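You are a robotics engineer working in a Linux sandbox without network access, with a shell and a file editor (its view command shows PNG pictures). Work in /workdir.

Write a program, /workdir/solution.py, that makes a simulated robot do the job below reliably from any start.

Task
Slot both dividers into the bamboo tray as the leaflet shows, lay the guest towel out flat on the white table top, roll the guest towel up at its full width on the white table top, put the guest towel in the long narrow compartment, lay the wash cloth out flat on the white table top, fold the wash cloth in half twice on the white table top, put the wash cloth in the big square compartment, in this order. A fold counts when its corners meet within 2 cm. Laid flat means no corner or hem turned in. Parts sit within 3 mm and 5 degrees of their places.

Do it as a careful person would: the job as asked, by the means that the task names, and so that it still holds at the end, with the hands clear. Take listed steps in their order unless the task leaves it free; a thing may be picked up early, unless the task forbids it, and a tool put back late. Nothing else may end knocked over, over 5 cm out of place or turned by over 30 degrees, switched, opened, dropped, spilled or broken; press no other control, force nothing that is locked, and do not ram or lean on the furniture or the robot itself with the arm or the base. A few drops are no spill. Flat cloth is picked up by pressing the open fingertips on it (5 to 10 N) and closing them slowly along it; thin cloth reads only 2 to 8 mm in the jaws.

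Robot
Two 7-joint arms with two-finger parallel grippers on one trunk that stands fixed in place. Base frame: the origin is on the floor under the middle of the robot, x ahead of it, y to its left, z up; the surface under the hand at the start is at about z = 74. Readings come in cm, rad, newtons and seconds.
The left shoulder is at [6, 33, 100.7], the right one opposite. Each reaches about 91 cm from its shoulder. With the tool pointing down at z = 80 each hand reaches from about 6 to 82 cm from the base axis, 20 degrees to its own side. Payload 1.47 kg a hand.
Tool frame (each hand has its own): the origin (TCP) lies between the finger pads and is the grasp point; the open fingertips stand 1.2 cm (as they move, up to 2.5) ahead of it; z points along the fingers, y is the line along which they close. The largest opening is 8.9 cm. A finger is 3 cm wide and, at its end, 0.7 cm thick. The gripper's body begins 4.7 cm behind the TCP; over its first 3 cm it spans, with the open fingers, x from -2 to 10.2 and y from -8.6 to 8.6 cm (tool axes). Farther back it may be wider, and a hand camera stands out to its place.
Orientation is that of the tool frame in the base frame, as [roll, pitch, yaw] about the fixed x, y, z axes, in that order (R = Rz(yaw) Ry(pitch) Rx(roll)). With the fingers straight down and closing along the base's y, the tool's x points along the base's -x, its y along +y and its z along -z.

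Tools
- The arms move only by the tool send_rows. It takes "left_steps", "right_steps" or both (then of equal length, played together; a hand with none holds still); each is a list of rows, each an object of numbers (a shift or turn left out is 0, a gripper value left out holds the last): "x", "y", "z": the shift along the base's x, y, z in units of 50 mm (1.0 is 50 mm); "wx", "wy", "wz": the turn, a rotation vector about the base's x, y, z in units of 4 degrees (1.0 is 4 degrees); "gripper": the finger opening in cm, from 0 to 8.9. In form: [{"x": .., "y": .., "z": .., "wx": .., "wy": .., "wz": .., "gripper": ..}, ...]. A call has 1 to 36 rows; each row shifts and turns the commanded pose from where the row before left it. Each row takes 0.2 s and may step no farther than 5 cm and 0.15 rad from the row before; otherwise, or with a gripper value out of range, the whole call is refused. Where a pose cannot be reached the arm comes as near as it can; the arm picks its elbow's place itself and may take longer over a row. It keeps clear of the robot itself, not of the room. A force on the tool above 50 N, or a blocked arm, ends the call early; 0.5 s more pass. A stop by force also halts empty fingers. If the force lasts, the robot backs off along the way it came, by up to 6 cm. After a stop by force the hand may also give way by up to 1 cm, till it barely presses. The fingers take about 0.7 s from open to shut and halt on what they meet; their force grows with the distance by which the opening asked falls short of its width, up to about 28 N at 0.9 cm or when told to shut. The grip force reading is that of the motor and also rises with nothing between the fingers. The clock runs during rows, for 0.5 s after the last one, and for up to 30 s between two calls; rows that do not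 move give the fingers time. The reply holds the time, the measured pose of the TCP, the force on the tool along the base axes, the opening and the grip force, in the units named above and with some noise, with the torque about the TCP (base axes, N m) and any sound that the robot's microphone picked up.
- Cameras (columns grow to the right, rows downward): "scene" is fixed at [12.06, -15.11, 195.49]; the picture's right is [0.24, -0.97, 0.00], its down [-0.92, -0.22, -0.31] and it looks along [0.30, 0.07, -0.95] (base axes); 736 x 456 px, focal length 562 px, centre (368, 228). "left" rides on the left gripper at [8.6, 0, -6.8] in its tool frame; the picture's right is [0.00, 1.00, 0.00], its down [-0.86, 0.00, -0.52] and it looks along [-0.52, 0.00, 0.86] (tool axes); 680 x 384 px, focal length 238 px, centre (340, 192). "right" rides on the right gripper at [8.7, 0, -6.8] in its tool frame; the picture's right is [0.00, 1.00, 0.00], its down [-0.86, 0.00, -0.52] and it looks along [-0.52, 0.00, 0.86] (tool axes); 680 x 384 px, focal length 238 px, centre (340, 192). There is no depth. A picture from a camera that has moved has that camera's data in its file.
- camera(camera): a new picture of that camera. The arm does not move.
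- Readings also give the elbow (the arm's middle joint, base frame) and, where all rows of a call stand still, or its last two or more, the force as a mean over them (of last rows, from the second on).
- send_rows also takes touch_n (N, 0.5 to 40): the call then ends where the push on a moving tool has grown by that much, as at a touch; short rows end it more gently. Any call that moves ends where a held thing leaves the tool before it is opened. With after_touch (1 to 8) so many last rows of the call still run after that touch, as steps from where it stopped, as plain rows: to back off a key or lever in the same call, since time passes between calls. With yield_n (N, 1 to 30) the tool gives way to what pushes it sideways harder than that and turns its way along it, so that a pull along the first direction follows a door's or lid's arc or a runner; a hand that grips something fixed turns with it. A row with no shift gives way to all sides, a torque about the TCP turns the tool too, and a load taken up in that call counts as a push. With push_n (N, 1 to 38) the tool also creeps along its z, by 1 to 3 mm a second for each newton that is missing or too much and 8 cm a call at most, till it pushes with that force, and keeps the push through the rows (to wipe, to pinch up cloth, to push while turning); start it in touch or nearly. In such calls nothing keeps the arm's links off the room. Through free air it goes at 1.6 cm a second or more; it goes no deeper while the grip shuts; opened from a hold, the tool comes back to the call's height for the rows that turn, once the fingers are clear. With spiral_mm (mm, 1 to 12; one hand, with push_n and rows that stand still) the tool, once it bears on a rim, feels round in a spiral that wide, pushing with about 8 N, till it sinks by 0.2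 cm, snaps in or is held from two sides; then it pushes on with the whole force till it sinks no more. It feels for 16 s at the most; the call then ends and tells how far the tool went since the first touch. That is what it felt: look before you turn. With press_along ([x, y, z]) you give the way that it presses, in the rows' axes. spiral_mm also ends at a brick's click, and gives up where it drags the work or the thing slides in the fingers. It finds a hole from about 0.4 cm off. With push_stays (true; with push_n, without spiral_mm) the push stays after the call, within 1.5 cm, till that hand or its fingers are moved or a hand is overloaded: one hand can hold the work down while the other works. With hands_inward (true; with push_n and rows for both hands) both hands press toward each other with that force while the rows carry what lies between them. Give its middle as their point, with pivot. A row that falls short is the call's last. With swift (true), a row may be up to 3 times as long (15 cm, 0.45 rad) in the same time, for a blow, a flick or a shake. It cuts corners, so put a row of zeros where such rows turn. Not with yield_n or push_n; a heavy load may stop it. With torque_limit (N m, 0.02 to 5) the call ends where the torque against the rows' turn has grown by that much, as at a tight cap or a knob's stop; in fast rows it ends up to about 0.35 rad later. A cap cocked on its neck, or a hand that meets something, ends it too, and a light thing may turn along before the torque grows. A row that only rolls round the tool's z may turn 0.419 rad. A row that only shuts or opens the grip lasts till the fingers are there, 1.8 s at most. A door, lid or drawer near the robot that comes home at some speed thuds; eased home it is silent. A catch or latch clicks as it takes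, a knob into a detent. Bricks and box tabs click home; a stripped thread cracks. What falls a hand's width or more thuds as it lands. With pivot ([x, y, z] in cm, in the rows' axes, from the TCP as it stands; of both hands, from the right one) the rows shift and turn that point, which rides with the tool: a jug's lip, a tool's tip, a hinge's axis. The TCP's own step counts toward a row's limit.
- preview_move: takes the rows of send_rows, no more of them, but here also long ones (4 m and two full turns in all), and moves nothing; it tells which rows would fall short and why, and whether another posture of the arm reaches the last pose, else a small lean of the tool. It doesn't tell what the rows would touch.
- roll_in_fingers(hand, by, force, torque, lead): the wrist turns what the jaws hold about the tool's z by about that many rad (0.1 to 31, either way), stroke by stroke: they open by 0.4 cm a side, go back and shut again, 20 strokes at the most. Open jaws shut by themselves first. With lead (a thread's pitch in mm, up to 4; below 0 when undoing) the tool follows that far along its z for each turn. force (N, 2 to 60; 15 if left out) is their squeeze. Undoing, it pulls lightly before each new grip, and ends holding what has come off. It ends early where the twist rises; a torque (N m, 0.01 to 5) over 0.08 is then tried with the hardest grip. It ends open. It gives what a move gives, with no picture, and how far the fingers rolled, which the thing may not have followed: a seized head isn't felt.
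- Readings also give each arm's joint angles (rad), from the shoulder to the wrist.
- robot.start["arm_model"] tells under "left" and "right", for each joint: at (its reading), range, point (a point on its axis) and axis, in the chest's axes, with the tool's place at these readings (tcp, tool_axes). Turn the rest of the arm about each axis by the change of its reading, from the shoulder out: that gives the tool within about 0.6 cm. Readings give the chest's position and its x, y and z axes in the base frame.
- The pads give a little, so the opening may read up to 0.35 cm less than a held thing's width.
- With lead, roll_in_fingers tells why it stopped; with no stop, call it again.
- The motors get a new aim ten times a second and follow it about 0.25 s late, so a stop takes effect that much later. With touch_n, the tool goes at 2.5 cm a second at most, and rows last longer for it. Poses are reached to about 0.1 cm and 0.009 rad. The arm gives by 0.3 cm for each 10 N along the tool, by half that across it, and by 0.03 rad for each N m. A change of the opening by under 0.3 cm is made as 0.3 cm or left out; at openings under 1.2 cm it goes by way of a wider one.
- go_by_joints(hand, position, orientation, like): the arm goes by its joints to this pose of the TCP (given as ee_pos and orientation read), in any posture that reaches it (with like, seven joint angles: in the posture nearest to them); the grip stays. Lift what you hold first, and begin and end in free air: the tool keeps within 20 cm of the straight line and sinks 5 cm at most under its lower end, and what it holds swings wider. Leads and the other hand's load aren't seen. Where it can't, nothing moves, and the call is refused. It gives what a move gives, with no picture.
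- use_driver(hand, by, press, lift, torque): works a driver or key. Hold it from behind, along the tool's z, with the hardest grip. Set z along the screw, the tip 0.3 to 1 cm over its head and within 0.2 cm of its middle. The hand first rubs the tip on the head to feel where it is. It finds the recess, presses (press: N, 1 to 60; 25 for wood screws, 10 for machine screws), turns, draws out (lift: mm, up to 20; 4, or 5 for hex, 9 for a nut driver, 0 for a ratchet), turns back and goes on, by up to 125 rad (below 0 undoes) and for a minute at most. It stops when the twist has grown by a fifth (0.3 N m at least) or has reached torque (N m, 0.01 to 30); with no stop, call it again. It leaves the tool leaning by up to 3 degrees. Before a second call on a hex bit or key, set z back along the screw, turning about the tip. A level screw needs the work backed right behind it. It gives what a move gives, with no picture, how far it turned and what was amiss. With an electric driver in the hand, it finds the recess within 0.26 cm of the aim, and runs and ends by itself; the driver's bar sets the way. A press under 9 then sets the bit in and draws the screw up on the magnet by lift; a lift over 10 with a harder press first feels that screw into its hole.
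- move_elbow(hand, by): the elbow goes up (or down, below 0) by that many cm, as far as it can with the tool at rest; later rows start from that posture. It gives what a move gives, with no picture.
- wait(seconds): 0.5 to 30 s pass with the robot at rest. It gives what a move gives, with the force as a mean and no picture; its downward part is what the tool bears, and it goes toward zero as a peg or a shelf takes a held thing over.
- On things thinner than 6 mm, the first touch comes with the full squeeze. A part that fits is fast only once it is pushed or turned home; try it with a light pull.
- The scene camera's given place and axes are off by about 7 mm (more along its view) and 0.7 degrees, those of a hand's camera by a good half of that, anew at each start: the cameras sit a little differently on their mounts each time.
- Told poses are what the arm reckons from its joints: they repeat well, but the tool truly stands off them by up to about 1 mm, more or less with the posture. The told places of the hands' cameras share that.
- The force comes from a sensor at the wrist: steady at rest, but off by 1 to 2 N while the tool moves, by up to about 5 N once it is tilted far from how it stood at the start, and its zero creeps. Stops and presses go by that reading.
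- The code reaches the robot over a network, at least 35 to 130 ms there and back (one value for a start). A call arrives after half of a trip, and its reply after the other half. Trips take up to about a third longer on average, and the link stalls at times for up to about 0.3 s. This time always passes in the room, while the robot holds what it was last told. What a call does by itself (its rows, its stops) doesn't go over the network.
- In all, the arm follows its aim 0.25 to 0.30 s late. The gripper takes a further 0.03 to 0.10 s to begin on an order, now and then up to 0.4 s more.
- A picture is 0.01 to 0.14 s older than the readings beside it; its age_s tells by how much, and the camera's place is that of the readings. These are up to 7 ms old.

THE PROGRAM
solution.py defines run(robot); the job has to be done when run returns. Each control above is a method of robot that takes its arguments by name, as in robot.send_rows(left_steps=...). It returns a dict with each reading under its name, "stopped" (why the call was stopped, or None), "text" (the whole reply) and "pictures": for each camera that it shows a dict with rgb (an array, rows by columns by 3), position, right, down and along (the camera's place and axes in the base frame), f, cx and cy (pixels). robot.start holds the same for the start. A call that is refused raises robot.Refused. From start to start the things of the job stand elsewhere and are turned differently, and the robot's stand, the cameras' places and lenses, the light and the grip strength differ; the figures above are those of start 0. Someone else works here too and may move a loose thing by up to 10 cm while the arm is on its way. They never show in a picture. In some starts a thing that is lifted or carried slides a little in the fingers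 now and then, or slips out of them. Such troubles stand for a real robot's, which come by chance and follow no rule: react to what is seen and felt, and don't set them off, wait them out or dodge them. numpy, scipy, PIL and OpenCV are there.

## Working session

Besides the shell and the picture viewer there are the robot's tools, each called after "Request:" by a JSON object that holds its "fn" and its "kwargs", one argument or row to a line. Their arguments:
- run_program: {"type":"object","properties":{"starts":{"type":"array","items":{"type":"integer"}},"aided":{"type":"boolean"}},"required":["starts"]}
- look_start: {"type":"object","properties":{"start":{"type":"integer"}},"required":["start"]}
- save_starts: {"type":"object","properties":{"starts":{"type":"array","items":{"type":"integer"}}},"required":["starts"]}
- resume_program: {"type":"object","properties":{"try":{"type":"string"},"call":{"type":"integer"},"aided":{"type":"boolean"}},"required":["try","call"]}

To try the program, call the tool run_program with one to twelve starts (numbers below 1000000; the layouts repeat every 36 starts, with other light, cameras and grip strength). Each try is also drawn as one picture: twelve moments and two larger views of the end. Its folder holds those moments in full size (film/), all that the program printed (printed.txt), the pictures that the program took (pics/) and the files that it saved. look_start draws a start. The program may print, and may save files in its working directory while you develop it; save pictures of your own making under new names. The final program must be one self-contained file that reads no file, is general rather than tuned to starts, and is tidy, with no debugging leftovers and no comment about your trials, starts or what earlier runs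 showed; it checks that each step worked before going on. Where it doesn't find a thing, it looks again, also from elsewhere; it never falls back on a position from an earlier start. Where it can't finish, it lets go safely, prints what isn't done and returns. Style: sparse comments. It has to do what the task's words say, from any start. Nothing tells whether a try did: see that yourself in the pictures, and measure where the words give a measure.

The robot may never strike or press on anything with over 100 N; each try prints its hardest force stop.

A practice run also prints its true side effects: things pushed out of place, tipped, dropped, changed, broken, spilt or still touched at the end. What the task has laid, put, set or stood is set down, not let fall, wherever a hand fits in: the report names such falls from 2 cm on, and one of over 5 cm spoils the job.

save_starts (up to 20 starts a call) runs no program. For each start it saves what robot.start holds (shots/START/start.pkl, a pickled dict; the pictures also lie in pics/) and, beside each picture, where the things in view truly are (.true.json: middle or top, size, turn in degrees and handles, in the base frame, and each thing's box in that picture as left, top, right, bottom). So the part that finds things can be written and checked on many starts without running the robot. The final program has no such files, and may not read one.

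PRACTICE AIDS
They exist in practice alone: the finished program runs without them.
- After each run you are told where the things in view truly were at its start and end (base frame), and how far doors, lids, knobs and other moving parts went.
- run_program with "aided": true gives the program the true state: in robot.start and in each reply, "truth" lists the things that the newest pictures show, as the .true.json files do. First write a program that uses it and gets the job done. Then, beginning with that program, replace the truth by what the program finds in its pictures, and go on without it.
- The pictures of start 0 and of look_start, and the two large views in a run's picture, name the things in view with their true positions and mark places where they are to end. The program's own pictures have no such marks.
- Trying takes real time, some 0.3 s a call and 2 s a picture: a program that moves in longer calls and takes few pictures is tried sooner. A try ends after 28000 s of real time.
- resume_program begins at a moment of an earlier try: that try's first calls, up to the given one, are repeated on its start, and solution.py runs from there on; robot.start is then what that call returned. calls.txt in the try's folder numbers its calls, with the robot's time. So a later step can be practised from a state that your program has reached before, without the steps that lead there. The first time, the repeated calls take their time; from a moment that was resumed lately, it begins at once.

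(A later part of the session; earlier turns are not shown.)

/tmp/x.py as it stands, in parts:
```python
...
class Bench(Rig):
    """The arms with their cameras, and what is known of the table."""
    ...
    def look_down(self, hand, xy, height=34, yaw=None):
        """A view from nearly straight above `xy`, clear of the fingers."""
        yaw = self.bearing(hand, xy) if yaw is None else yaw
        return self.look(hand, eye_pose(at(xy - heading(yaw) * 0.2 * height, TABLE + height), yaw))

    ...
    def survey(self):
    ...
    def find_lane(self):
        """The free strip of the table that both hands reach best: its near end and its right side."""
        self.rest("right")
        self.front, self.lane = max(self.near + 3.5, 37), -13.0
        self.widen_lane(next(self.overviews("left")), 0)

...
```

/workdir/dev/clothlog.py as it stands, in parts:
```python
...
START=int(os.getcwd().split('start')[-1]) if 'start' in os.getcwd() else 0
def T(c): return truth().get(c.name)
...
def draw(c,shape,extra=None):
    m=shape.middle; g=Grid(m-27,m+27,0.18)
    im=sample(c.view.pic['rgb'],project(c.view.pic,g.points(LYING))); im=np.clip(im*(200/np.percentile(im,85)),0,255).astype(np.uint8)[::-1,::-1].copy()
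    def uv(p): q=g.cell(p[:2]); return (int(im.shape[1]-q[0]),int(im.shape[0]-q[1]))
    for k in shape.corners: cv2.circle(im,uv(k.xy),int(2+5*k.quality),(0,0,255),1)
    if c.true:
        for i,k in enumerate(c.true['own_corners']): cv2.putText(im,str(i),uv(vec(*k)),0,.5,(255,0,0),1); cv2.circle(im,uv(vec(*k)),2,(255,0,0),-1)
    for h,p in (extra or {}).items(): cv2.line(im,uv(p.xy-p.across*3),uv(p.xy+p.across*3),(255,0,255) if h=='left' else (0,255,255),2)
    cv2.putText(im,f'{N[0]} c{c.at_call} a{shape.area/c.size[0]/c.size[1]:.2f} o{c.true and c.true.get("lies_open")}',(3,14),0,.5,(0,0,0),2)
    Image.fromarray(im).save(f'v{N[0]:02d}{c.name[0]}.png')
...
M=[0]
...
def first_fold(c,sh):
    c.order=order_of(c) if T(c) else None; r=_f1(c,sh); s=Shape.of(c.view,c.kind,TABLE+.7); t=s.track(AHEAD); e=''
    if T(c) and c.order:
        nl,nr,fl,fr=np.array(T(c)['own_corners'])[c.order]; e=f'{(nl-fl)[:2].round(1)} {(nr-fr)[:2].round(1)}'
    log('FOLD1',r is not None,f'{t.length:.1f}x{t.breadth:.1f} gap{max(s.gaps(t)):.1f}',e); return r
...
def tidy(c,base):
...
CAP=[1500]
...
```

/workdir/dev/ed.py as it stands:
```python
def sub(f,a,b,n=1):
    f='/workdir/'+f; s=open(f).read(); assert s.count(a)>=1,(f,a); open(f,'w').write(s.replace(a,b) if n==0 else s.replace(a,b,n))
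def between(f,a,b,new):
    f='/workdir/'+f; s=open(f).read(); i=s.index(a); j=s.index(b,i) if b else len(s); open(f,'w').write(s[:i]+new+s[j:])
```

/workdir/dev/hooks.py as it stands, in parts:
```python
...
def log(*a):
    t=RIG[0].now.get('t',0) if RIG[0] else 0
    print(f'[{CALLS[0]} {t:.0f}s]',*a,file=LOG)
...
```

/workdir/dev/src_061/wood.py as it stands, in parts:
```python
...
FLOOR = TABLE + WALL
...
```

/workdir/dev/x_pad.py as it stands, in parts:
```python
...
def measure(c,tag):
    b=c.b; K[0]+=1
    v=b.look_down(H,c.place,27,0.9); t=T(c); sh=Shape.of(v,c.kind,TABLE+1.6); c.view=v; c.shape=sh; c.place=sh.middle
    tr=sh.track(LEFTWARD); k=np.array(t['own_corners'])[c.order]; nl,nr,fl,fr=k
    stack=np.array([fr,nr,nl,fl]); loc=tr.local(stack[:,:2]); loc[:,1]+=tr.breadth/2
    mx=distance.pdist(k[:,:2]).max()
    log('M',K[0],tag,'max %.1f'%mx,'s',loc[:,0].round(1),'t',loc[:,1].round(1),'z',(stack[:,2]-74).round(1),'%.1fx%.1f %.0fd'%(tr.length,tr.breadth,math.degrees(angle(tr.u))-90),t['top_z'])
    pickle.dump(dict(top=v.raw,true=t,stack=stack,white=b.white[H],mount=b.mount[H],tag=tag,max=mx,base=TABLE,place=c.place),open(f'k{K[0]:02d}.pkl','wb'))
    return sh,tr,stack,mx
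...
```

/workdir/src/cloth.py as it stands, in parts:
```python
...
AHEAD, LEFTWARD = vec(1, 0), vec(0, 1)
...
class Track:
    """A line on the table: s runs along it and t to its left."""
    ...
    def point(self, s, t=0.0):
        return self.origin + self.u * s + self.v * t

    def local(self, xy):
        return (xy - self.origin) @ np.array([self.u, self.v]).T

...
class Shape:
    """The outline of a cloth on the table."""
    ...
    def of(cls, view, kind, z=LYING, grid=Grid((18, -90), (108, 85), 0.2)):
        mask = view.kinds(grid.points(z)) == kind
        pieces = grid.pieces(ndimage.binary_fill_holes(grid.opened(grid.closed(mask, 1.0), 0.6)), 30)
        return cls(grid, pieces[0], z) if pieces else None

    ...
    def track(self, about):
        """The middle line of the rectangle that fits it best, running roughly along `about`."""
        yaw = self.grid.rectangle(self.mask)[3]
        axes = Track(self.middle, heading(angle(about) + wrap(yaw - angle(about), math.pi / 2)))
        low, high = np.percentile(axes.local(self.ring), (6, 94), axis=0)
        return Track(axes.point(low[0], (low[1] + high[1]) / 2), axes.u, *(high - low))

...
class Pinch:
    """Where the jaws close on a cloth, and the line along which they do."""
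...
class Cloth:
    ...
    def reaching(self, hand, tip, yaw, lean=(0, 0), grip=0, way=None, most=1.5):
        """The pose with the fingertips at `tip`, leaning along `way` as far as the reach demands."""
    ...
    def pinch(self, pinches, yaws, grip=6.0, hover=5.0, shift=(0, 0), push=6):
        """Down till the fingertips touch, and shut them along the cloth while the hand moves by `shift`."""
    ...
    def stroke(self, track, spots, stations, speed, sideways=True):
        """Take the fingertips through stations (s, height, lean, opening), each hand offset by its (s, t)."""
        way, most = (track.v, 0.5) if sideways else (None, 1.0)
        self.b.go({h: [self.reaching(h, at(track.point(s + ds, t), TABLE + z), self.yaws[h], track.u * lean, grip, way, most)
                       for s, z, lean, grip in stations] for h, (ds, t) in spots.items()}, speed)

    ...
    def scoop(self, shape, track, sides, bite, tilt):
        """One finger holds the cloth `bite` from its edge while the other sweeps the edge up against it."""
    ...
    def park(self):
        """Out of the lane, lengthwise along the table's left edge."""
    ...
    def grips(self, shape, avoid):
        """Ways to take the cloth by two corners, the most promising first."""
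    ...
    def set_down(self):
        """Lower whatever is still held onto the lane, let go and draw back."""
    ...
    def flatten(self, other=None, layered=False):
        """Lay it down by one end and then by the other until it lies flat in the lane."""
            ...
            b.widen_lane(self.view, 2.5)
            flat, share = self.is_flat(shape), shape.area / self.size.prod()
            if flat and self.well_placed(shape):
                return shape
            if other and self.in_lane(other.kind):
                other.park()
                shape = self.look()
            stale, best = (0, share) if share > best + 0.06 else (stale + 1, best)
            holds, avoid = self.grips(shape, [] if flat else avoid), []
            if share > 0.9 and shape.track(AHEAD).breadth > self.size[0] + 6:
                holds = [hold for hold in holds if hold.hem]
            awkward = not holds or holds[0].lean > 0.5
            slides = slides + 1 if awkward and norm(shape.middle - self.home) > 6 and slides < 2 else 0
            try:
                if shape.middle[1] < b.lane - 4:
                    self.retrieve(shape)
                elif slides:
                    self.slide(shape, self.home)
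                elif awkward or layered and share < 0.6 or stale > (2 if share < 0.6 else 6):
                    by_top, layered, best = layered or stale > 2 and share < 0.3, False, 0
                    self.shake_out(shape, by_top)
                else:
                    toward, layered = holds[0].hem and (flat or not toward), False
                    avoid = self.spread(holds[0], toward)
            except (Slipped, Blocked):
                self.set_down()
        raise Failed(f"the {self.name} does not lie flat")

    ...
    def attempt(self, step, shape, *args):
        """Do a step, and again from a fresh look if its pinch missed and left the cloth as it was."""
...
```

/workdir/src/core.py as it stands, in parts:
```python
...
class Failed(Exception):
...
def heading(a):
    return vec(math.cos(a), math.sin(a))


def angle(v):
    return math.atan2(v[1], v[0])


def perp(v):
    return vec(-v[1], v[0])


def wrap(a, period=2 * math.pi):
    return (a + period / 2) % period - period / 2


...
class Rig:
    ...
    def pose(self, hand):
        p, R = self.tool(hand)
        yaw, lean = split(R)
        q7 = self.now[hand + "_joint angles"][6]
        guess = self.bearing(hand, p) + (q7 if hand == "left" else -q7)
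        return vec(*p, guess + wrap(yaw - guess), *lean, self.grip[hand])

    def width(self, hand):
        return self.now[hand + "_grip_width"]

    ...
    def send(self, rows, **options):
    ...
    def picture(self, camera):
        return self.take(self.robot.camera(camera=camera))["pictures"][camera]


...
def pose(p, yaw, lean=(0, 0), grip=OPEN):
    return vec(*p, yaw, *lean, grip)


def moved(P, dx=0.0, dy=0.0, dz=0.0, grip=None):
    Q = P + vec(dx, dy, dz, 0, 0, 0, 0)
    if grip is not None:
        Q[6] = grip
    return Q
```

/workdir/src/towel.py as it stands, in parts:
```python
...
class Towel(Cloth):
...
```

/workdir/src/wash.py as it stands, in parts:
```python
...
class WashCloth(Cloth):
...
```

View /workdir/dev/a.png

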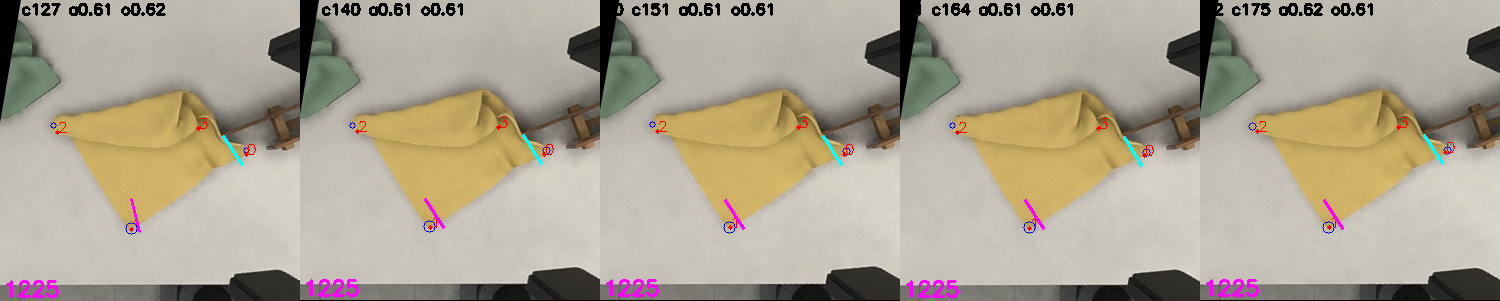

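```bash
cd /workdir; ls -lt dev/*.py | head -30 | awk '{print $6,$7,$8,$9}'; grep -l "stow\|pad" dev/*.py; cat dev/padsum.py; for r in 055 056 057 058 059 060 061 062 063 064; do echo $r $(ls -d runs/${r}_* | wc -l) $(cat runs/${r}_*/log.txt | grep -c ' M [0-9]') $(cat runs/${r}_*/log.txt | grep ' M [0-9]' | awk '{print $5}' | sort | uniq -c | tr -s ' \n' ' '); done
```

```text
Dec 25 05:28 dev/x_stow.py
Dec 25 05:25 dev/f1chk.py
Dec 25 05:25 dev/midchk2.py
Dec 25 05:24 dev/build.py
Dec 25 05:24 dev/midchk.py
Dec 25 05:20 dev/midarc.py
Dec 25 04:55 dev/x_pad.py
Dec 25 04:54 dev/padsum.py
Dec 25 03:25 dev/x_two.py
Dec 25 03:25 dev/clothlog.py
Dec 25 03:24 dev/padchk.py
Dec 25 03:22 dev/f1.py
Dec 25 02:32 dev/sm.py
Dec 25 02:32 dev/x_roll.py
Dec 25 02:32 dev/x_fold.py
Dec 25 01:57 dev/folds.py
Dec 25 00:30 dev/ed.py
Dec 25 00:25 dev/off.py
Dec 25 00:23 dev/t_pinch.py
Dec 24 23:29 dev/drv_full.py
Dec 24 22:23 dev/t_flat.py
Dec 24 21:41 dev/rows.py
Dec 24 20:36 dev/hooks.py
Dec 24 20:36 dev/cloth_v1.py
Dec 24 20:19 dev/drv_flat.py
Dec 24 20:09 dev/vs.py
Dec 24 20:09 dev/dv.py
Dec 24 20:01 dev/drv_wood.py
Dec 24 19:39 dev/t_div.py
Dec 24 19:20 dev/t_wood.py
dev/build.py
dev/clothlog.py
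dev/sm.py
dev/x_fold.py
dev/x_roll.py
dev/x_stow.py
dev/x_two.py
import sys,glob,re,numpy as np
rows={}
for d in sorted(glob.glob(f'runs/{sys.argv[1]}_start*')):
    prev=None; w=None
    for l in open(d+'/log.txt'):
        m=re.search(r'EDGE w ([\d.]+)',l)
        if m: w=m[1]
        m=re.search(r'\] M (\d+) (\S+) max ([\d.]+) s \[(.*?)\] t \[(.*?)\] z \[(.*?)\] (\S+)',l)
        if m:
            cur=(float(m[3]),)+tuple(np.array(m[k].split(),float) for k in (4,5,6))
            if m[2]!='fold' and prev: rows.setdefault(m[2],[]).append((d.split('start')[1],m[1],w,prev,cur,m[7]))
            prev=cur
f=lambda a:' '.join('%4.1f'%x for x in a)
for k,v in rows.items():
    print('==',k)
    for s,n,w,p,c,sz in v:
        ds=c[1]-p[1]; dt=c[2]-p[2]
        print(f'{s:>3}/{n:<2} w{w:<4} {p[0]}->{c[0]} | s {f(p[1])} ds {f(ds-ds[1:].mean())} | dt {f(dt-dt[1:].mean())} | z3 {c[3][3]} {sz}')
055 12 0
056 12 0
057 12 0
058 1 0
059 12 0
060 12 106 4 E1 9 E4 5 F 4 G 6 H 9 Rd 10 Ru 7 Rv 5 Rv6 11 drag1.1 11 drag1.5 10 drag1.9 15 fold
061 12 0
062 12 58 7 E30b 6 E33 3 G13 1 G13b 2 G15c 4 G17 6 R4 14 R5 15 fold
063 12 81 1 D0 11 U0 23 U1 15 U2 9 U3 11 V0 11 fold
064 12 52 13 U4 6 V2 22 V4 11 fold
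```

```bash
cd /workdir; python3 dev/padsum.py 060 | grep -v drag | awk '/^== (E|F|G|H)/{p=1} /^== (R|d)/{p=0} p' | head -40 | cut -c1-130; python3 dev/padsum.py 062 | awk '/^== (E|G)/{p=1} /^== (R|d)/{p=0} p' | cut -c1-130; python3 dev/padsum.py 063 | awk '/^== (V0|U1)/{p=1} /^== (U0|U2|U3|D0)/{p=0} p' | cut -c1-130; cat dev/x_fold.py | head -70
```

```text
== G13
  0/2  w1.32 1.5->2.6 | s  1.2  0.2  0.0  1.5 ds  0.8 -0.6 -0.0  0.7 | dt -0.0  0.1  0.3 -0.4 | z3 2.1 15.0x13.9
  1/3  w1.47 2.7->3.0 | s  1.3 -0.2  0.1  2.5 ds -0.5 -0.1 -0.0  0.2 | dt  0.2 -0.0  0.1 -0.0 | z3 2.9 14.7x13.9
 10/2  w0.86 2.0->7.7 | s  2.1  1.5  0.1  1.0 ds  4.7 -0.4  0.0  0.3 | dt -3.7  0.0 -0.1  0.1 | z3 1.7 16.2x15.8
== G17
  0/3  w1.0  2.6->3.5 | s  2.2 -0.2  0.2  2.4 ds  0.5  0.1 -0.3  0.2 | dt -1.2  0.3 -0.1 -0.3 | z3 2.4 15.0x14.3
  1/2  w0.99 2.2->2.7 | s  0.7  0.1  0.0  2.2 ds  0.6 -0.3  0.1  0.3 | dt  0.0 -0.1  0.3 -0.3 | z3 2.8 14.7x13.8
  1/4  w1.23 3.0->3.7 | s  0.9 -0.2  0.2  2.8 ds -0.4 -0.3 -0.1  0.4 | dt  0.1  0.1  0.0 -0.1 | z3 2.9 14.8x13.9
 11/2  w0.89 2.4->2.1 | s  1.1  0.9 -0.3  1.9 ds  0.4 -0.1  0.2 -0.1 | dt -0.1  0.2 -0.1 -0.0 | z3 2.0 14.4x14.1
== G15c
 11/3  w0.89 2.1->9.3 | s  1.3  0.6 -0.3  1.6 ds  5.8  0.5 -0.3 -0.2 | dt -4.0 -0.3  0.4 -0.0 | z3 1.9 16.4x15.9
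  3/2  w1.48 1.6->7.4 | s  1.2  0.1 -0.2  1.2 ds  5.0 -0.6  0.1  0.4 | dt -3.0  0.0 -0.2  0.1 | z3 2.3 16.1x15.5
== E33
 12/2  w1.04 1.8->1.9 | s  0.9  0.4  0.3  2.0 ds  0.7 -0.1 -0.0  0.2 | dt  0.0 -0.1  0.0  0.1 | z3 3.1 14.0x13.7
 12/4  w1.28 2.1->2.3 | s  0.9 -0.3 -0.1  1.8 ds  0.5 -0.0 -0.1  0.1 | dt  0.9 -0.3  0.1  0.2 | z3 3.0 14.5x13.6
 12/6  w1.09 2.6->2.9 | s  0.8 -0.3  0.8  2.3 ds  1.4  0.2 -0.6  0.3 | dt -1.4 -0.7  0.1  0.6 | z3 2.5 15.0x13.7
  4/3  w0.87 1.8->2.7 | s  1.3  0.8  0.5  2.0 ds -0.3 -0.2  0.1  0.1 | dt  0.1  0.5  0.2 -0.7 | z3 1.6 14.4x14.3
  4/5  w1.67 3.0->3.3 | s  1.2  0.3  0.0  2.1 ds  0.4  0.3 -0.3  0.0 | dt -0.8  0.2 -0.1 -0.2 | z3 1.8 14.7x14.4
  5/3  w1.47 2.5->2.9 | s  1.9  0.2  0.0  2.4 ds  0.0 -0.4  0.0  0.3 | dt -0.3  0.0  0.1 -0.2 | z3 2.8 14.8x14.1
== E30b
 14/3  w1.85 1.7->2.0 | s  1.8  0.7  0.2  0.0 ds -0.0 -0.7 -0.1  0.8 | dt -0.7 -0.1 -0.0  0.2 | z3 2.2 14.1x13.8
 14/5  w1.56 2.0->2.1 | s  1.2 -0.2  0.2  1.8 ds  0.2  0.1 -0.1  0.1 | dt -0.3 -0.3  0.1  0.1 | z3 3.0 14.2x13.6
 14/7  w1.44 2.3->2.1 | s  0.6 -0.2  0.5  2.1 ds  1.0  0.3 -0.3 -0.0 | dt -0.2 -0.1  0.3 -0.1 | z3 2.7 14.4x13.8
 14/9  w1.44 2.3->2.3 | s  0.6  0.3  1.4  2.4 ds  2.1  0.6 -0.7  0.0 | dt  0.1 -0.1 -0.0  0.2 | z3 2.6 14.5x13.9
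  4/4  w1.6  2.7->3.0 | s  0.7  0.3  0.3  1.8 ds  0.5 -0.0 -0.3  0.3 | dt -0.4 -0.4  0.3  0.1 | z3 2.1 14.4x14.4
  5/2  w1.23 1.8->2.5 | s  1.7  1.2  0.4  2.2 ds  0.6 -0.6  0.0  0.6 | dt  0.4  0.1  0.4 -0.4 | z3 2.8 14.8x14.0
  5/4  w1.32 2.9->4.1 | s  1.9 -0.2  0.0  2.7 ds  2.2  0.2  0.0 -0.3 | dt  0.4 -0.3  0.0  0.3 | z3 4.1 14.3x14.2
== G13b
  2/2  w1.32 1.7->5.2 | s  0.7  0.6  0.0  1.7 ds  4.1 -0.4  0.2  0.3 | dt -2.0 -0.1  0.0  0.0 | z3 2.3 15.6x14.2
== U1
  1/2  w1.83 1.3->2.3 | s  1.3  0.1  0.7  1.3 ds  0.7 -0.1 -0.4  0.5 | dt -0.3  0.1  0.2 -0.4 | z3 2.3 13.2x14.3
  1/3  w2.07 2.3->2.4 | s  1.7 -0.3 -0.0  1.5 ds -0.0 -0.1 -0.0  0.2 | dt -0.2  0.1  0.1 -0.1 | z3 2.4 13.3x14.4
  1/4  w2.25 2.4->2.1 | s  1.5 -0.6 -0.2  1.5 ds -0.6  0.3 -0.2 -0.1 | dt  0.4 -0.4  0.2  0.1 | z3 2.4 13.5x14.3
  1/5  w2.19 2.1->2.0 | s  1.1 -0.1 -0.2  1.6 ds -0.4  0.1 -0.0 -0.0 | dt  0.1 -0.1  0.0  0.0 | z3 2.4 13.7x14.2
  1/6  w2.19 2.0->2.1 | s  0.8  0.1 -0.1  1.7 ds -0.2 -0.1  0.0  0.0 | dt  0.1  0.0  0.0 -0.1 | z3 2.4 13.5x14.3
  1/7  w2.13 2.1->1.7 | s  0.5 -0.1 -0.2  1.6 ds -0.4  0.1  0.1 -0.2 | dt  0.1 -0.0 -0.0  0.1 | z3 2.4 13.6x14.2
  1/8  w2.16 1.7->1.8 | s  0.1  0.0 -0.1  1.4 ds -0.5 -0.1  0.1 -0.1 | dt  0.4  0.1 -0.2  0.0 | z3 2.2 12.2x15.0
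  1/9  w2.13 1.8->2.3 | s -0.4 -0.1  0.0  1.3 ds -0.4  0.0 -0.3  0.2 | dt  0.1 -0.1  0.1  0.0 | z3 2.0 11.6x15.2
  1/10 w2.07 2.3->2.7 | s -0.2  0.5  0.3  2.1 ds -0.3  0.1 -0.1  0.1 | dt -0.1 -0.1  0.1 -0.1 | z3 2.2 12.2x15.0
  1/11 w2.04 2.7->3.0 | s -0.2  0.9  0.5  2.5 ds -0.2 -0.0 -0.0  0.1 | dt -0.2 -0.0  0.1 -0.0 | z3 2.3 12.2x14.9
  1/12 w2.43 3.0->3.1 | s -0.2  1.1  0.7  2.8 ds -0.1  0.0 -0.1  0.0 | dt -0.2  0.0  0.0  0.0 | z3 2.6 12.0x14.9
  1/13 w2.52 3.1->3.1 | s -0.1  1.3  0.8  3.0 ds -0.2  0.0  0.1 -0.2 | dt -0.2 -0.2 -0.1  0.2 | z3 3.0 11.6x15.3
 14/2  w1.87 1.3->1.4 | s  1.3  0.7  0.5  1.8 ds -0.1 -0.0 -0.0  0.1 | dt -0.1  0.1 -0.3  0.1 | z3 2.2 12.5x14.5
  8/2  w1.95 2.5->2.4 | s  1.0  0.3  0.0  2.5 ds  0.5  0.1  0.0 -0.1 | dt -0.1  0.1  0.1 -0.1 | z3 2.2 12.7x14.2
  8/3  w2.08 2.4->2.3 | s  1.4  0.3 -0.1  2.3 ds -0.0 -0.1  0.1 -0.0 | dt  0.0 -0.0  0.0 -0.0 | z3 2.0 11.2x14.5
  8/4  w2.0  2.3->2.1 | s  1.4  0.2  0.0  2.3 ds  0.3 -0.0  0.1 -0.1 | dt  0.2  0.1 -0.0 -0.0 | z3 2.1 11.7x14.4
  8/5  w2.13 2.1->2.3 | s  1.6  0.1 -0.0  2.1 ds -0.6  0.0 -0.1  0.1 | dt  0.3  0.0 -0.0  0.0 | z3 2.1 11.0x14.6
  8/6  w2.03 2.3->2.1 | s  0.9  0.0 -0.2  2.1 ds  0.4  0.1  0.1 -0.1 | dt  0.1 -0.0 -0.1  0.1 | z3 2.2 11.8x14.3
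  8/7  w2.16 2.1->2.3 | s  1.4  0.2 -0.0  2.1 ds -0.2 -0.1 -0.1  0.1 | dt  0.1 -0.0  0.2 -0.2 | z3 2.2 11.8x14.2
  8/8  w2.03 2.3->2.4 | s  1.0 -0.1 -0.3  2.0 ds -0.2 -0.2  0.1  0.1 | dt  0.1  0.1 -0.1  0.1 | z3 2.4 11.3x14.4
  8/9  w2.03 2.4->2.2 | s  1.1 -0.0  0.1  2.4 ds  0.1  0.1 -0.0 -0.1 | dt -0.0 -0.0 -0.0  0.0 | z3 2.2 11.2x14.4
  8/10 w2.29 2.2->2.2 | s  1.0 -0.1 -0.1  2.1 ds  0.2  0.0  0.0 -0.0 | dt  0.0  0.0  0.0  0.0 | z3 2.2 11.2x14.3
  8/11 w2.21 2.2->2.4 | s  1.4  0.1  0.1  2.3 ds -0.2 -0.1  0.0  0.0 | dt  0.0  0.1 -0.1  0.0 | z3 2.5 11.2x14.4
== V0
 12/2  w2.16 1.4->1.6 | s  1.5  0.4  0.2  1.5 ds  0.2  0.1 -0.0 -0.0 | dt  0.4 -0.2  0.2  0.1 | z3 2.5 14.4x13.4
 12/3  w2.16 1.6->1.8 | s  1.8  0.6  0.3  1.6 ds  0.1  0.2 -0.1 -0.0 | dt  0.2 -0.3  0.3  0.0 | z3 2.4 14.9x12.3
 12/4  w2.27 1.8->2.3 | s  2.3  1.2  0.6  2.0 ds  0.2  0.3 -0.1 -0.2 | dt -0.4 -0.5  0.2  0.3 | z3 2.2 14.9x12.6
 12/5  w2.59 2.3->2.0 | s  2.3  1.3  0.3  1.6 ds -0.2  0.0  0.0 -0.1 | dt  0.0  0.0 -0.1  0.0 | z3 2.2 14.8x12.4
 12/6  w2.72 2.0->2.3 | s  2.3  1.5  0.5  1.7 ds -0.4  0.2 -0.2 -0.1 | dt -0.0 -0.2  0.2  0.1 | z3 2.1 14.7x12.0
 12/7  w2.96 2.3->2.4 | s  1.7  1.5  0.1  1.4 ds  0.2  0.6 -0.1 -0.5 | dt  0.7  0.4 -0.2 -0.1 | z3 1.9 15.7x11.0
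 12/8  w2.75 2.4->2.3 | s  3.2  3.4  1.3  2.2 ds -0.1 -0.5  0.1  0.3 | dt -0.2 -0.2  0.4 -0.2 | z3 1.8 15.4x10.2
 12/9  w2.85 2.3->2.4 | s  2.5  2.3  0.8  1.9 ds -0.1  0.1 -0.0 -0.1 | dt -0.5 -0.2 -0.2  0.5 | z3 2.2 15.4x9.6
 12/10 w2.43 2.4->3.8 | s  2.4  2.4  0.8  1.8 ds  0.1  0.2  0.1 -0.4 | dt  3.0 -0.2 -0.3  0.6 | z3 4.9 15.0x9.3
 12/11 w2.24 3.8->5.0 | s  2.5  2.6  0.9  1.4 ds -0.1 -0.1  0.1  0.1 | dt  1.1 -0.0 -0.0  0.1 | z3 4.2 15.4x9.8
  4/2  w2.2  1.4->1.7 | s  1.0 -0.2  0.0  0.9 ds  0.2 -0.1  0.0  0.0 | dt -0.0  0.1 -0.4  0.3 | z3 2.1 14.2x12.2
from clothlog import *
CLOSE[0]=False
K=[0]
def shot(c,tag,hands):
    b=c.b; b.send({h:[{}] for h in hands})
    for h in hands[:1]:
        im=b.picture(h)['rgb'][60:330,190:490].copy(); K[0]+=1
        cv2.putText(im,f'{K[0]} {tag} {b.width(h):.2f}',(4,16),0,.55,(0,0,255),2); Image.fromarray(im).save(f'h{K[0]:02d}.png')
def spy():
    _st=Cloth.stroke
    def stroke(c,track,spots,st,*a,**k):
        _st(c,track,spots,st,*a,**k)
        if c.kind==YELLOW and SPY[0] and len(spots)==1: shot(c,f'z{st[-1][1]:.1f}',list(spots))
    Cloth.stroke=stroke
SPY=[False]
def errors(c,order,tag):
    t=T(c)
    if not t: return log('ERR unseen')
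    k=np.array(t['own_corners']); nl,nr,fl,fr=k[order]
    if tag==1: log('ERR1',(nl-fl),(nr-fr))
    else: log('ERR2','nl',nl-fr,'nr',nr-fr,'fl',fl-fr,'max',round(distance.pdist(k[:,:2]).max(),1))
def order_of(c):
    k=np.array(T(c)['own_corners']); i=np.argsort(k[:,0]); n=sorted(i[:2],key=lambda j:-k[j,1]); f=sorted(i[2:],key=lambda j:-k[j,1]); return n+f
def one(c,sh,second=True):
    b=c.b; o=order_of(c); track=sh.track(AHEAD)
    draw=max(track.length-track.s_at(max(b.near+17.5,51)),.5)
    c.fold(sh,track,{"left":10.5,"right":-10.5},1,draw)
    c.folded(AHEAD,13.7,27.6,.7); errors(c,o,1); sh=Shape.of(c.view,c.kind,TABLE+.7)
    if second:
        b.rest('right'); c.fold(sh,sh.track(-LEFTWARD),{"left":c.SIDE},2)
        c.folded(LEFTWARD,14,13.9,1.3); errors(c,o,2); sh=Shape.of(c.view,c.kind,TABLE+1.3)
    return sh
def peel(c,xy,yaw,grip,push,z=12):
    b=c.b; p=Pinch(xy,perp(heading(yaw))); h='left'; b.rest('right')
    b.travel({h:c.pinch_pose(h,p,yaw,5,grip)},90); b.move({h:c.pinch_pose(h,p,yaw,-.5,grip)},touch_n=min(push,3)*.7)
    b.send({h:[{"gripper":grip}]*2+[{"gripper":float(g)} for g in np.linspace(grip,0,7)[1:]]+[{}]},push_n=push)
    w=b.width(h); b.go({h:c.reaching(h,at(xy,TABLE+4),yaw)},8); shot(c,f'peel g{grip} p{push}',[h]); log('PEEL',grip,push,w,b.width(h))
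    b.go({h:c.reaching(h,at(xy,TABLE+26),yaw)},14); c.set_down()
def wood(b):
    Slotter(b, LONG, "long divider").run(); Slotter(b, SHORT, "short divider").run()
def experiment(robot,variant,with_wood=False,stow_at=0):
    b=Bench(robot); t=Towel(b); c=WashCloth(b)
    for k,v in variant.items(): setattr(c,k,v)
    log('VARIANT',variant); spy()
    b.survey()
    if with_wood: wood(b)
    b.find_lane(); t.park()
    for n in range(5):
        sh=c.flatten(t,n>0); SPY[0]=n==0; o=order_of(c)
        try:
            sh=one(c,sh); SPY[0]=False
            if b.now['t']>stow_at: log('stowed',c.stow(sh)); errors(c,o,2)
        except (Slipped,Blocked) as e: log('EXC',str(e)[:60]); c.set_down()Traceback (most recent call last):
  File "/workdir/dev/padsum.py", line 18, in <module>
    print(f'{s:>3}/{n:<2} w{w:<4} {p[0]}->{c[0]} | s {f(p[1])} ds {f(ds-ds[1:].mean())} | dt {f(dt-dt[1:].mean())} | z3 {c[3][3]} {sz}')
                           ^^^^^^
TypeError: unsupported format string passed to NoneType.__format__
```

```bash
cd /workdir; python3 - <<'E'
import sys; sys.path[:0]=['/workdir/dev']
from ed import *
f='src/cloth.py'
sub(f,'''                    toward, layered = holds[0].hem and (flat or not toward), False
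''','''                    toward, layered = holds[0].hem and (flat or not toward), False
                    avoid = tried + [p.xy for p in holds[0].pinches.values()]
''')
sub(f,"holds, avoid = self.grips(shape, [] if flat else avoid), []","holds, tried, avoid = self.grips(shape, [] if flat else avoid), avoid, []")
E
cat > dev/x_stow.py <<'E'
from clothlog import *
H='right'
def shot(c,tag):
    c.b.send({H:[{}]}); im=c.b.picture(H)['rgb'][84:384,170:510].copy(); cv2.putText(im,f'{M[0]+1} {tag} {c.b.width(H):.2f}',(4,18),0,.65,(255,0,0),2); Image.fromarray(im).save(f'm{M[0]+1:02d}a.png')
def placer(c,track,side,k=0):
    b=c.b
    def over(s,z,grip=0.0,lean=0.0):
        u=heading(angle(track.u)+wrap(b.tray.yaw-angle(track.u),math.pi/2))
        tip=at(Track(b.tray.p[:2],u).point(s+k,side),FLOOR+z)
        return c.reaching(H,tip,c.yaws[H]+wrap(angle(u)-angle(track.u)),u*lean,grip=grip,way=perp(u))
    return over
def edge(c,sh,tag,about,bite,side=0.0,tilt=.2):
    b=c.b; track=sh.track(about); k=bite-4.5; over=placer(c,track,side,k)
    s=c.scoop(sh,track,{H:side},bite,tilt); c.w=b.width(H)
    c.stroke(track,{H:(s,side)},[(0,3,0,0),(4,9,0,0),(4,16,0,0)],8); shot(c,tag)
    b.go({H:over(8-k,16)},16)
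    b.go({H:[over(8-k,13-k),over(6-k,10.5-k),over(1,6.5),over(-1.5,3.8),over(-2.3,2.0)]},8)
    b.go({H:[over(-2.5,2.0,1.8),over(-3.6,2.2,3.4),over(-4.6,2.6,5),over(-4.6,2.6,5),over(-4.8,9,5)]},4)
def ridge(c,sh,tag,off,push):
    b=c.b; tr=sh.track(LEFTWARD); line=Track(tr.point(tr.length/2),tr.v); spot=(off,1.0)
    c.pinch({H:Pinch(line.point(*spot),line.u)},{H:b.yaw(H,line.origin,angle(line.v),math.pi)},8.0,6,push=8); c.w=b.width(H); z=c.tip(H)[2]-(FLOOR if c.inside else TABLE)
    over=placer(c,line,spot[1],off)
    c.stroke(line,{H:spot},[(0,3,0,0),(0,14,0,0)],8); shot(c,tag)
    b.go({H:over(-8,14)},16); b.go({H:[over(-8,8.5),over(-5,6.5),over(-1.5,3.5),over(0,z+.3)]},8)
    b.send({H:[{}]+[{"gripper":float(g)} for g in np.linspace(c.w,8.5,8)[1:]]+[{}]},push_n=push)
    b.go({H:moved(b.pose(H),dz=6)},10)
VAR={'S':lambda *a:edge(*a,-LEFTWARD,4.5),'s':lambda *a:edge(*a,-LEFTWARD,3.3),
     'N':lambda *a:edge(*a,AHEAD,4.5),'n':lambda *a:edge(*a,AHEAD,3.3),'V':lambda *a:ridge(*a,1.5,8)}
def mx(c): return distance.pdist(np.array(T(c)['own_corners'])[:,:2]).max()
def stack(c,sh):
    nl,nr,fl,fr=np.array(T(c)['own_corners'])[c.order]; st=np.array([fr,nr,nl,fl]); loc=sh.track(LEFTWARD).local(st[:,:2]); return loc-loc[1:3].mean(0)
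def experiment(robot,names):
    b=Bench(robot); t=Towel(b); c=WashCloth(b)
    b.survey(); b.find_lane(); t.park(); i=0
    for n in range(5):
        sh=c.flatten(t,n>0)
        try:
            sh=c.first_fold(sh)
            if not sh and Shape.of(c.view,c.kind).track(AHEAD).length>15: continue
            sh=sh or Shape.of(c.view,c.kind,TABLE+.7)
            c.attempt(c.second_fold,sh); sh=Shape.of(c.view,c.kind,TABLE+1.6); m=mx(c); k=0; c.inside=False
            if m>3.2: continue
            while m<4.5:
                if b.now['t']>CAP[0]: raise Failed('cap')
                v=names[i%len(names)]; i+=1; k+=1; a=stack(c,sh)
                VAR[v](c,sh,v); c.inside=True; c.place=b.tray.p[:2]; c.view=b.look_down(H,c.place,30); r=c.tidy(FLOOR) is not None
                sh=Shape.of(c.view,c.kind,FLOOR+1.6); tr=sh.track(LEFTWARD); d=stack(c,sh)-a
                off=Track(b.tray.p[:2],tr.u).local(tr.point(tr.length/2))
                log('STOWED',v,k,r,'%.1f>%.1f'%(m,mx(c)),'w',c.w,'%.1fx%.1f'%(tr.length,tr.breadth),'top %.1f'%(T(c)['top_z']-FLOOR),'ds',d[:,0].round(1),'dt',d[:,1].round(1),'off',off.round(1),'img',M[0]); m=mx(c)
            return
        except (Slipped,Blocked) as e: log('EXC',str(e)[:60]); c.set_down()
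E
cat > solution.py <<'E'
import sys; sys.path[:0]=['/workdir/dev']
from x_stow import *
CAP[0]=540
def run(robot):
    k=START%5; n='SNVsn'
    try: experiment(robot,n[k:]+n[:k])
    except Failed as e: log('END',e)
E
sed -i 's/np.percentile(im,85)),0,255)/max(np.percentile(im,85),1)),0,255)/' dev/clothlog.py; python3 -c "
import sys; sys.path[:0]=['src','dev']
import os; os.chdir('/tmp')
import x_stow"
```

```text
Traceback (most recent call last):
  File "<string>", line 4, in <module>
    import x_stow
ModuleNotFoundError: No module named 'x_stow'
```

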